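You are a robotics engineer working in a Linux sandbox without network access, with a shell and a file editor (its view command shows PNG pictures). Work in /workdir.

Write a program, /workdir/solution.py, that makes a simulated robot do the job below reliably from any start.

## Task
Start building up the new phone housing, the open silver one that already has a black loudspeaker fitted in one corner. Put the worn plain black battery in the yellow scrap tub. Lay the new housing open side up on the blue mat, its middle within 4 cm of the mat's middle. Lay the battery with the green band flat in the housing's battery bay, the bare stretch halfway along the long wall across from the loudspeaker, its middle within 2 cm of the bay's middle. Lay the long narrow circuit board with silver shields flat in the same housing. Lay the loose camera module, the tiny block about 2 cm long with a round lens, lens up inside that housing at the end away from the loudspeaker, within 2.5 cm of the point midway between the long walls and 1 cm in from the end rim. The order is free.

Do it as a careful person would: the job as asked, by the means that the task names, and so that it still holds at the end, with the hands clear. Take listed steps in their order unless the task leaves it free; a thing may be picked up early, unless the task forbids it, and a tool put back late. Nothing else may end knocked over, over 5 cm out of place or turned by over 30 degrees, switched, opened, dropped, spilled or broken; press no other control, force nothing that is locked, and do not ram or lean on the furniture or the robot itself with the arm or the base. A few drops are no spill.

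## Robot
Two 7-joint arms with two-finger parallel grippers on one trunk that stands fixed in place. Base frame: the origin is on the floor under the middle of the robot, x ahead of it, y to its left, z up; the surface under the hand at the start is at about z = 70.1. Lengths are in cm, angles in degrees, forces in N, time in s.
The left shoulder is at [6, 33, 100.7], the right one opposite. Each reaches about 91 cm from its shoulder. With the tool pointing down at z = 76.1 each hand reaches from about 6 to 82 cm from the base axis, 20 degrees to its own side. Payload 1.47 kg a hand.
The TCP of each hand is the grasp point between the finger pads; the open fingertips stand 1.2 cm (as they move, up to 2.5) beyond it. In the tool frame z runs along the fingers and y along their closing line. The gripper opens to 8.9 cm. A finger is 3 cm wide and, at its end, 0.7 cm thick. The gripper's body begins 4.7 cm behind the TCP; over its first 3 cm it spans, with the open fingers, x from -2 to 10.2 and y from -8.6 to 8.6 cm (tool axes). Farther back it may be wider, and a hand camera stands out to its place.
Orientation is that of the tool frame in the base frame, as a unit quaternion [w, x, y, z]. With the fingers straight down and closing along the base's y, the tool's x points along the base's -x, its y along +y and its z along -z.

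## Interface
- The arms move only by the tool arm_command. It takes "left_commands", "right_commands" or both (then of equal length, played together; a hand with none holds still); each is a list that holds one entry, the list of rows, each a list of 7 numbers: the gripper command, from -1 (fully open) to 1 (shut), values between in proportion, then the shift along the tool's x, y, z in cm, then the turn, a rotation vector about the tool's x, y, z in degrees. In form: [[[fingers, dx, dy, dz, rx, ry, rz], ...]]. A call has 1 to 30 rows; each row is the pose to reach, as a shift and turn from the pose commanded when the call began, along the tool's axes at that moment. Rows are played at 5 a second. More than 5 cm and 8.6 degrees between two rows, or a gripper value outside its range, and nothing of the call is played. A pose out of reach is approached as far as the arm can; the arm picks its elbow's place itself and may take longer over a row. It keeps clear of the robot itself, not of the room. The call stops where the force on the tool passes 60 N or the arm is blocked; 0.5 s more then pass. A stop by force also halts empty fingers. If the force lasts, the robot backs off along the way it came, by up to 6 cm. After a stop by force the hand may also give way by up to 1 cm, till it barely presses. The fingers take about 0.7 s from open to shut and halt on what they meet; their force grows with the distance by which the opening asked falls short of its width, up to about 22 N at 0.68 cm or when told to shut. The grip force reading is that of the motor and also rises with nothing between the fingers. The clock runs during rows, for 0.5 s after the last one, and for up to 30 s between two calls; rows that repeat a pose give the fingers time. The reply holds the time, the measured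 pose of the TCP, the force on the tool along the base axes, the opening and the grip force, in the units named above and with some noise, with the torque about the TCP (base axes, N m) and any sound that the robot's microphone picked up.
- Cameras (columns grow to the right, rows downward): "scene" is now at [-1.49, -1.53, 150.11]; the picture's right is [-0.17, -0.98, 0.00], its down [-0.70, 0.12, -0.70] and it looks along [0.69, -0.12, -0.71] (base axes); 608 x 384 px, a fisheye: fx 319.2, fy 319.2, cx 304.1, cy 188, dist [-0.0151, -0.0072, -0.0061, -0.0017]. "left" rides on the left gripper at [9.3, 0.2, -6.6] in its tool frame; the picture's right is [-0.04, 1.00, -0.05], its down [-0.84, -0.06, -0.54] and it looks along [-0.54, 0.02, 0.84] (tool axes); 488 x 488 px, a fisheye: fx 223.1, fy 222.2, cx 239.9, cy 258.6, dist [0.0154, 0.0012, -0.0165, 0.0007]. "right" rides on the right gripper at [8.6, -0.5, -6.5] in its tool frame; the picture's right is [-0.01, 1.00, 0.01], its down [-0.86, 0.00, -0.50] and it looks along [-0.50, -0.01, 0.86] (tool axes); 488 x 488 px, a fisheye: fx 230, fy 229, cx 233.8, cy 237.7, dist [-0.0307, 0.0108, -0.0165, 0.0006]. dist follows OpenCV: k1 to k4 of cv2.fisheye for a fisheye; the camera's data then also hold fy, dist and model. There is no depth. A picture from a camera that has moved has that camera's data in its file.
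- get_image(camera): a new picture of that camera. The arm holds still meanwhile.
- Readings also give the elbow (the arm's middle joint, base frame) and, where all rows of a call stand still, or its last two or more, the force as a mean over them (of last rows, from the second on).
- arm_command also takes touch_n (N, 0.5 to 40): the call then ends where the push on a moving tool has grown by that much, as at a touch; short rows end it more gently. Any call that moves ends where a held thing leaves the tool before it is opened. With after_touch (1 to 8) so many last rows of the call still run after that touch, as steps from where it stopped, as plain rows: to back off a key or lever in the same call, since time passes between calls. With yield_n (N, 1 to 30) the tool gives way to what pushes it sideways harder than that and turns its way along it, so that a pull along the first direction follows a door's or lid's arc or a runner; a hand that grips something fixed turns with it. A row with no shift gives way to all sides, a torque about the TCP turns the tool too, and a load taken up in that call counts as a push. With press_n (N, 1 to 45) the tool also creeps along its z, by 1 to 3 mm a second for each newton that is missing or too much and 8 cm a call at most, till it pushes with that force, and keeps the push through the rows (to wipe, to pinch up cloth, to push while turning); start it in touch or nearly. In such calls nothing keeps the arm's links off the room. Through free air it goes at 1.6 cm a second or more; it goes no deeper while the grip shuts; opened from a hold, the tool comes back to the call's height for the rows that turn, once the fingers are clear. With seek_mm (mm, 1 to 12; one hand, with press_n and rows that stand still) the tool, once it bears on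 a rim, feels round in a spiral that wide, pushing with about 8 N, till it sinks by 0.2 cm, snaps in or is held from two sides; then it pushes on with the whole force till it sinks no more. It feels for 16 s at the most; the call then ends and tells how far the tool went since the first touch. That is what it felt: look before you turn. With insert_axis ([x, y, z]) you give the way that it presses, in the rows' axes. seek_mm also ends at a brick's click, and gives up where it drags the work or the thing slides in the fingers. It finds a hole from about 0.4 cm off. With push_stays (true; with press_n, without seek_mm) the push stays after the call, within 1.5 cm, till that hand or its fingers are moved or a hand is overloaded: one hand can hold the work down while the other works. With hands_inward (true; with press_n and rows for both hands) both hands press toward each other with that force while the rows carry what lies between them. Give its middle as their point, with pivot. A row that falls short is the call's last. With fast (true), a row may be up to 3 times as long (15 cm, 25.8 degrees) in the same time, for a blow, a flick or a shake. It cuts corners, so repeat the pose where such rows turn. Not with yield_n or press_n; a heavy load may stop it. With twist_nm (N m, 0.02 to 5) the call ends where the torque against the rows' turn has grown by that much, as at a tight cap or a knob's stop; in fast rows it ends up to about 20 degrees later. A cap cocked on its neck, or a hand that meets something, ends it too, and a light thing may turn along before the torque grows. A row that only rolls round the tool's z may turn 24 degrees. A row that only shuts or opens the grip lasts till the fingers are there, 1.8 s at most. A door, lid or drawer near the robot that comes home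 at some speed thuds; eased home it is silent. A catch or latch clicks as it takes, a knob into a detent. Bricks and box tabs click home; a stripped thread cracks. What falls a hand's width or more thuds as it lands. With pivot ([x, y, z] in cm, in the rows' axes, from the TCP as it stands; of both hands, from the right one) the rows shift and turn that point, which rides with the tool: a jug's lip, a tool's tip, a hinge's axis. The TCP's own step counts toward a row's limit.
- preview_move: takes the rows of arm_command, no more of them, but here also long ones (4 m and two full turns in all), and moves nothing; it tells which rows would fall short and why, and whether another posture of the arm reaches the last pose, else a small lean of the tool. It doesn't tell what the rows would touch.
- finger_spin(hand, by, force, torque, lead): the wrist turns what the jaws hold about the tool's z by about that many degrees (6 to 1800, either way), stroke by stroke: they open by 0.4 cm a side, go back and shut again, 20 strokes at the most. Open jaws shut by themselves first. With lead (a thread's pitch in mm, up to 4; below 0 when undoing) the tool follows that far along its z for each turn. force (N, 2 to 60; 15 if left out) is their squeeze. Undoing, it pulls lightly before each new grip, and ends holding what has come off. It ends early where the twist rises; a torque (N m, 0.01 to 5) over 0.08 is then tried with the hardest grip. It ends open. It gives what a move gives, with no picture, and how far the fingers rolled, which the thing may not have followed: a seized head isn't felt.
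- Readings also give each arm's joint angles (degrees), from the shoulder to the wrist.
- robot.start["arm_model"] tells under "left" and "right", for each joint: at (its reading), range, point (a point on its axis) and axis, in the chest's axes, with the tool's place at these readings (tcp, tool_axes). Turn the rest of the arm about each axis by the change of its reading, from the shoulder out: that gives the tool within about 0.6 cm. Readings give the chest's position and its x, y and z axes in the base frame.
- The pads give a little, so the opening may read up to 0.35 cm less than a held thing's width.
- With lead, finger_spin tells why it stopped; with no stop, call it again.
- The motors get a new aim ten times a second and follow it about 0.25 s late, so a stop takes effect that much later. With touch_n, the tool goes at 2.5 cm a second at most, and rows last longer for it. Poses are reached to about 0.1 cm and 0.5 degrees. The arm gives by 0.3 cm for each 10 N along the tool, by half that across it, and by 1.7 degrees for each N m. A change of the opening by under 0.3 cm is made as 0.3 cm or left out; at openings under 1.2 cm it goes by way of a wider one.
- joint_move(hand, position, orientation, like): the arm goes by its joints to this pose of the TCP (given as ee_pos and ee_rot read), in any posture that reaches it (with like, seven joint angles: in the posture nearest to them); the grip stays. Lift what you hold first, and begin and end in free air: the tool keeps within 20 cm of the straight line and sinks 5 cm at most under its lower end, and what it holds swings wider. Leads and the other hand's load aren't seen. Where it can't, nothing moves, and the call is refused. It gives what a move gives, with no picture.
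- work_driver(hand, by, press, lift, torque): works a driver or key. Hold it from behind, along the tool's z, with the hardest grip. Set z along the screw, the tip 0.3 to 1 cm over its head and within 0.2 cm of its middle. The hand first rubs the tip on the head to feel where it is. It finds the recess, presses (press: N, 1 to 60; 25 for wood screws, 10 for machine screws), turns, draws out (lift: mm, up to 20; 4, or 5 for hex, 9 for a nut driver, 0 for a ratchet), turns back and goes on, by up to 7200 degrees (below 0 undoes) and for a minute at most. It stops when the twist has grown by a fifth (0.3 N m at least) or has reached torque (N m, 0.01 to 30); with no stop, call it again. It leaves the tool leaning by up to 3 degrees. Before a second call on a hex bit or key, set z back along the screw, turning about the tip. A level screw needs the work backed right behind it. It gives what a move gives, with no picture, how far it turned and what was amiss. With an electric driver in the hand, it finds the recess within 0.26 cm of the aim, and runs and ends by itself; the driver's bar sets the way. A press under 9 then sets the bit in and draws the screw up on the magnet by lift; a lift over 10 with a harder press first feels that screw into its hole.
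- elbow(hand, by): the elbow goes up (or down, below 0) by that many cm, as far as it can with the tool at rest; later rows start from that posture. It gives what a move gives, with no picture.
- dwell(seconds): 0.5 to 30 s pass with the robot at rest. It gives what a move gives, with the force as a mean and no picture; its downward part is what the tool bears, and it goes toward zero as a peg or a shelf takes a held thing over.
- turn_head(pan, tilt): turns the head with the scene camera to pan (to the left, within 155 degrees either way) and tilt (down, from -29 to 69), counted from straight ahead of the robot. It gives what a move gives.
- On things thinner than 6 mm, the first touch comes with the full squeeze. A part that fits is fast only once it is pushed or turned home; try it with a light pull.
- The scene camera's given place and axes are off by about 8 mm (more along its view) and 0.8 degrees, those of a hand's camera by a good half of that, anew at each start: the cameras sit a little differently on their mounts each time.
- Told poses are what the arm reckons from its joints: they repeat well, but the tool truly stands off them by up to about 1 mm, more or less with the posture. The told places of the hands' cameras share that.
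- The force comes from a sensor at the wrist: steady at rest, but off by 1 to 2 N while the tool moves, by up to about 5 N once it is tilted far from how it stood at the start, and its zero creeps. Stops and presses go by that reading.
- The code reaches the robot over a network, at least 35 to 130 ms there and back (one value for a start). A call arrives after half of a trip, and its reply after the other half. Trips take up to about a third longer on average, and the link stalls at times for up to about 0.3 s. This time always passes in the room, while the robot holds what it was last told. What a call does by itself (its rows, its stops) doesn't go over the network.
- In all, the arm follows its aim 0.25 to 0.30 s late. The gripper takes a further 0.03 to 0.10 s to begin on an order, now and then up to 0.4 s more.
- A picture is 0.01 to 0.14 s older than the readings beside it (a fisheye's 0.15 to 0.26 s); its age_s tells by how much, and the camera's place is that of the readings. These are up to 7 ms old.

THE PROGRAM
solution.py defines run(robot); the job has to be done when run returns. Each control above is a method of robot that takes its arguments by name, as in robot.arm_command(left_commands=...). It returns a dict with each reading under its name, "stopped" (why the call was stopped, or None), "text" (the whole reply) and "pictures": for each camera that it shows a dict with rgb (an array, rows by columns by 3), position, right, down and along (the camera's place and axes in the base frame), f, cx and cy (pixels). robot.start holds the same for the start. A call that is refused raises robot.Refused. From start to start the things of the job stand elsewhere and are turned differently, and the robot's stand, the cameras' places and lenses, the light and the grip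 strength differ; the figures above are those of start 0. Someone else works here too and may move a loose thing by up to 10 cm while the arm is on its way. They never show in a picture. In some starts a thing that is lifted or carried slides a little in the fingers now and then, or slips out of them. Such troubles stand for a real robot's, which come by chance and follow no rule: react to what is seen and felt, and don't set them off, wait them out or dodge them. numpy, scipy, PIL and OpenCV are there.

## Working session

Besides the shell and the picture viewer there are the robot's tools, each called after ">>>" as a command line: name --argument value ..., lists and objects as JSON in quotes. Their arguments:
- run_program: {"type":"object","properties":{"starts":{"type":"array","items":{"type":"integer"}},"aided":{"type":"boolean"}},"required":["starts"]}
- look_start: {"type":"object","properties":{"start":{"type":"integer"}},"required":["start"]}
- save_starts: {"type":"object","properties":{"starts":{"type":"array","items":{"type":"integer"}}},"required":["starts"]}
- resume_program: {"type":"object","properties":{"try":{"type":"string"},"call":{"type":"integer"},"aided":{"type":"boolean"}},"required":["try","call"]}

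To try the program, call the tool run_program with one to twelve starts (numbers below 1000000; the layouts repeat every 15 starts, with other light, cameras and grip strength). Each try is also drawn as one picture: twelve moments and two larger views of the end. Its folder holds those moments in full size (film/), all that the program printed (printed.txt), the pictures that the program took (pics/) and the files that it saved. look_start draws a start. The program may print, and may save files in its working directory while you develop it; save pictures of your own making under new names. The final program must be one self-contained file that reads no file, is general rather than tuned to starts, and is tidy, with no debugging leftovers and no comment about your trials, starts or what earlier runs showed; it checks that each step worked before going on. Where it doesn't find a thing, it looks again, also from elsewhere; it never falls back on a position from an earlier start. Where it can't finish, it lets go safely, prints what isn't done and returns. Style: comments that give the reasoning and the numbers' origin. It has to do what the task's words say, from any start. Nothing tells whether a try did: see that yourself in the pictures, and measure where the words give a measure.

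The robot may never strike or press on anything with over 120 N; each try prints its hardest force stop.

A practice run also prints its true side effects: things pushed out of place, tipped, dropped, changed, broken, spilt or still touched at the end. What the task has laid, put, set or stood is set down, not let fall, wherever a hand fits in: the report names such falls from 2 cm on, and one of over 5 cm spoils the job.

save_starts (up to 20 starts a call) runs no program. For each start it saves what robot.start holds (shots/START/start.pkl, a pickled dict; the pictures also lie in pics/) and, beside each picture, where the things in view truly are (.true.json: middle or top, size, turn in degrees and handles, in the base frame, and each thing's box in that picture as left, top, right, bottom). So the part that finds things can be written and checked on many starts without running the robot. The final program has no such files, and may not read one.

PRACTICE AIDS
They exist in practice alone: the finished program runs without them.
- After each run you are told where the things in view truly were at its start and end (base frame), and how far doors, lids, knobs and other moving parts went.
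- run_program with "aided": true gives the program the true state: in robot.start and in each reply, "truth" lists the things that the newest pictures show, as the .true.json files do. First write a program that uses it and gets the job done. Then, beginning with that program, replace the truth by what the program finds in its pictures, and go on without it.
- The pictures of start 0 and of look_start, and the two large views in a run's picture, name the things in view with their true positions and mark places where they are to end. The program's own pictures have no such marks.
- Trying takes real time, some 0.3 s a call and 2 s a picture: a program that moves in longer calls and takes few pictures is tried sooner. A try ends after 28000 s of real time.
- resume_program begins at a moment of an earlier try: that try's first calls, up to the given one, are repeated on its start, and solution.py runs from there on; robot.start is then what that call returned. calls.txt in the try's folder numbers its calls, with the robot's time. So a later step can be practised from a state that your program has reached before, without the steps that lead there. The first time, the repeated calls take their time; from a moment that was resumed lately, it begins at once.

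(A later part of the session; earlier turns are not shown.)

View /workdir/view/a.png

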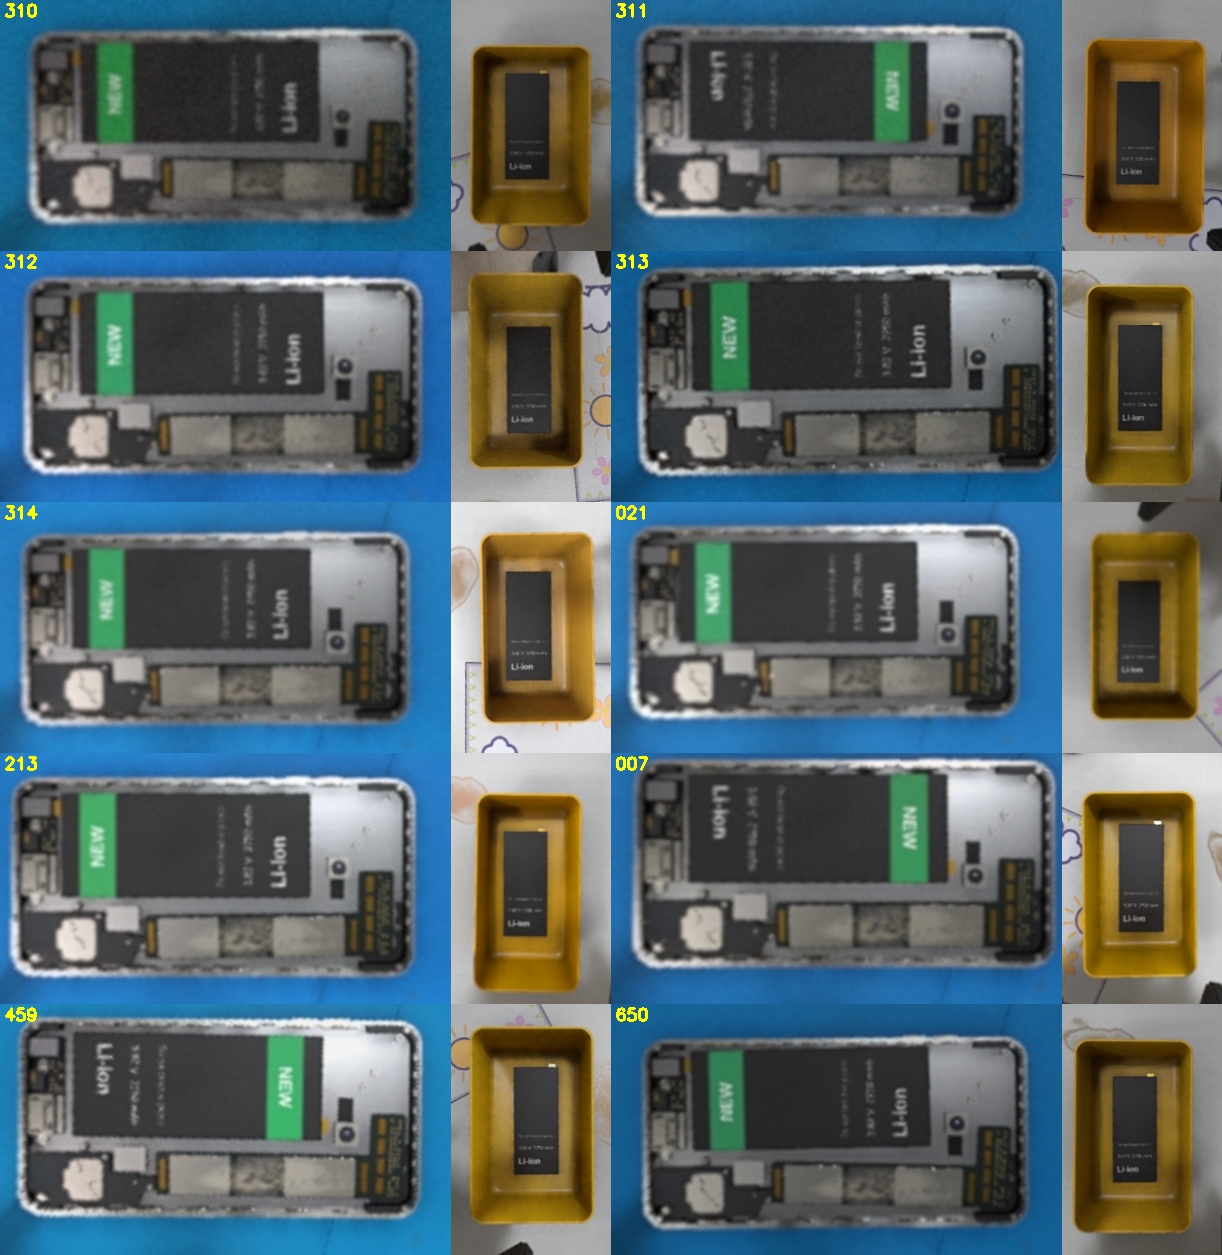

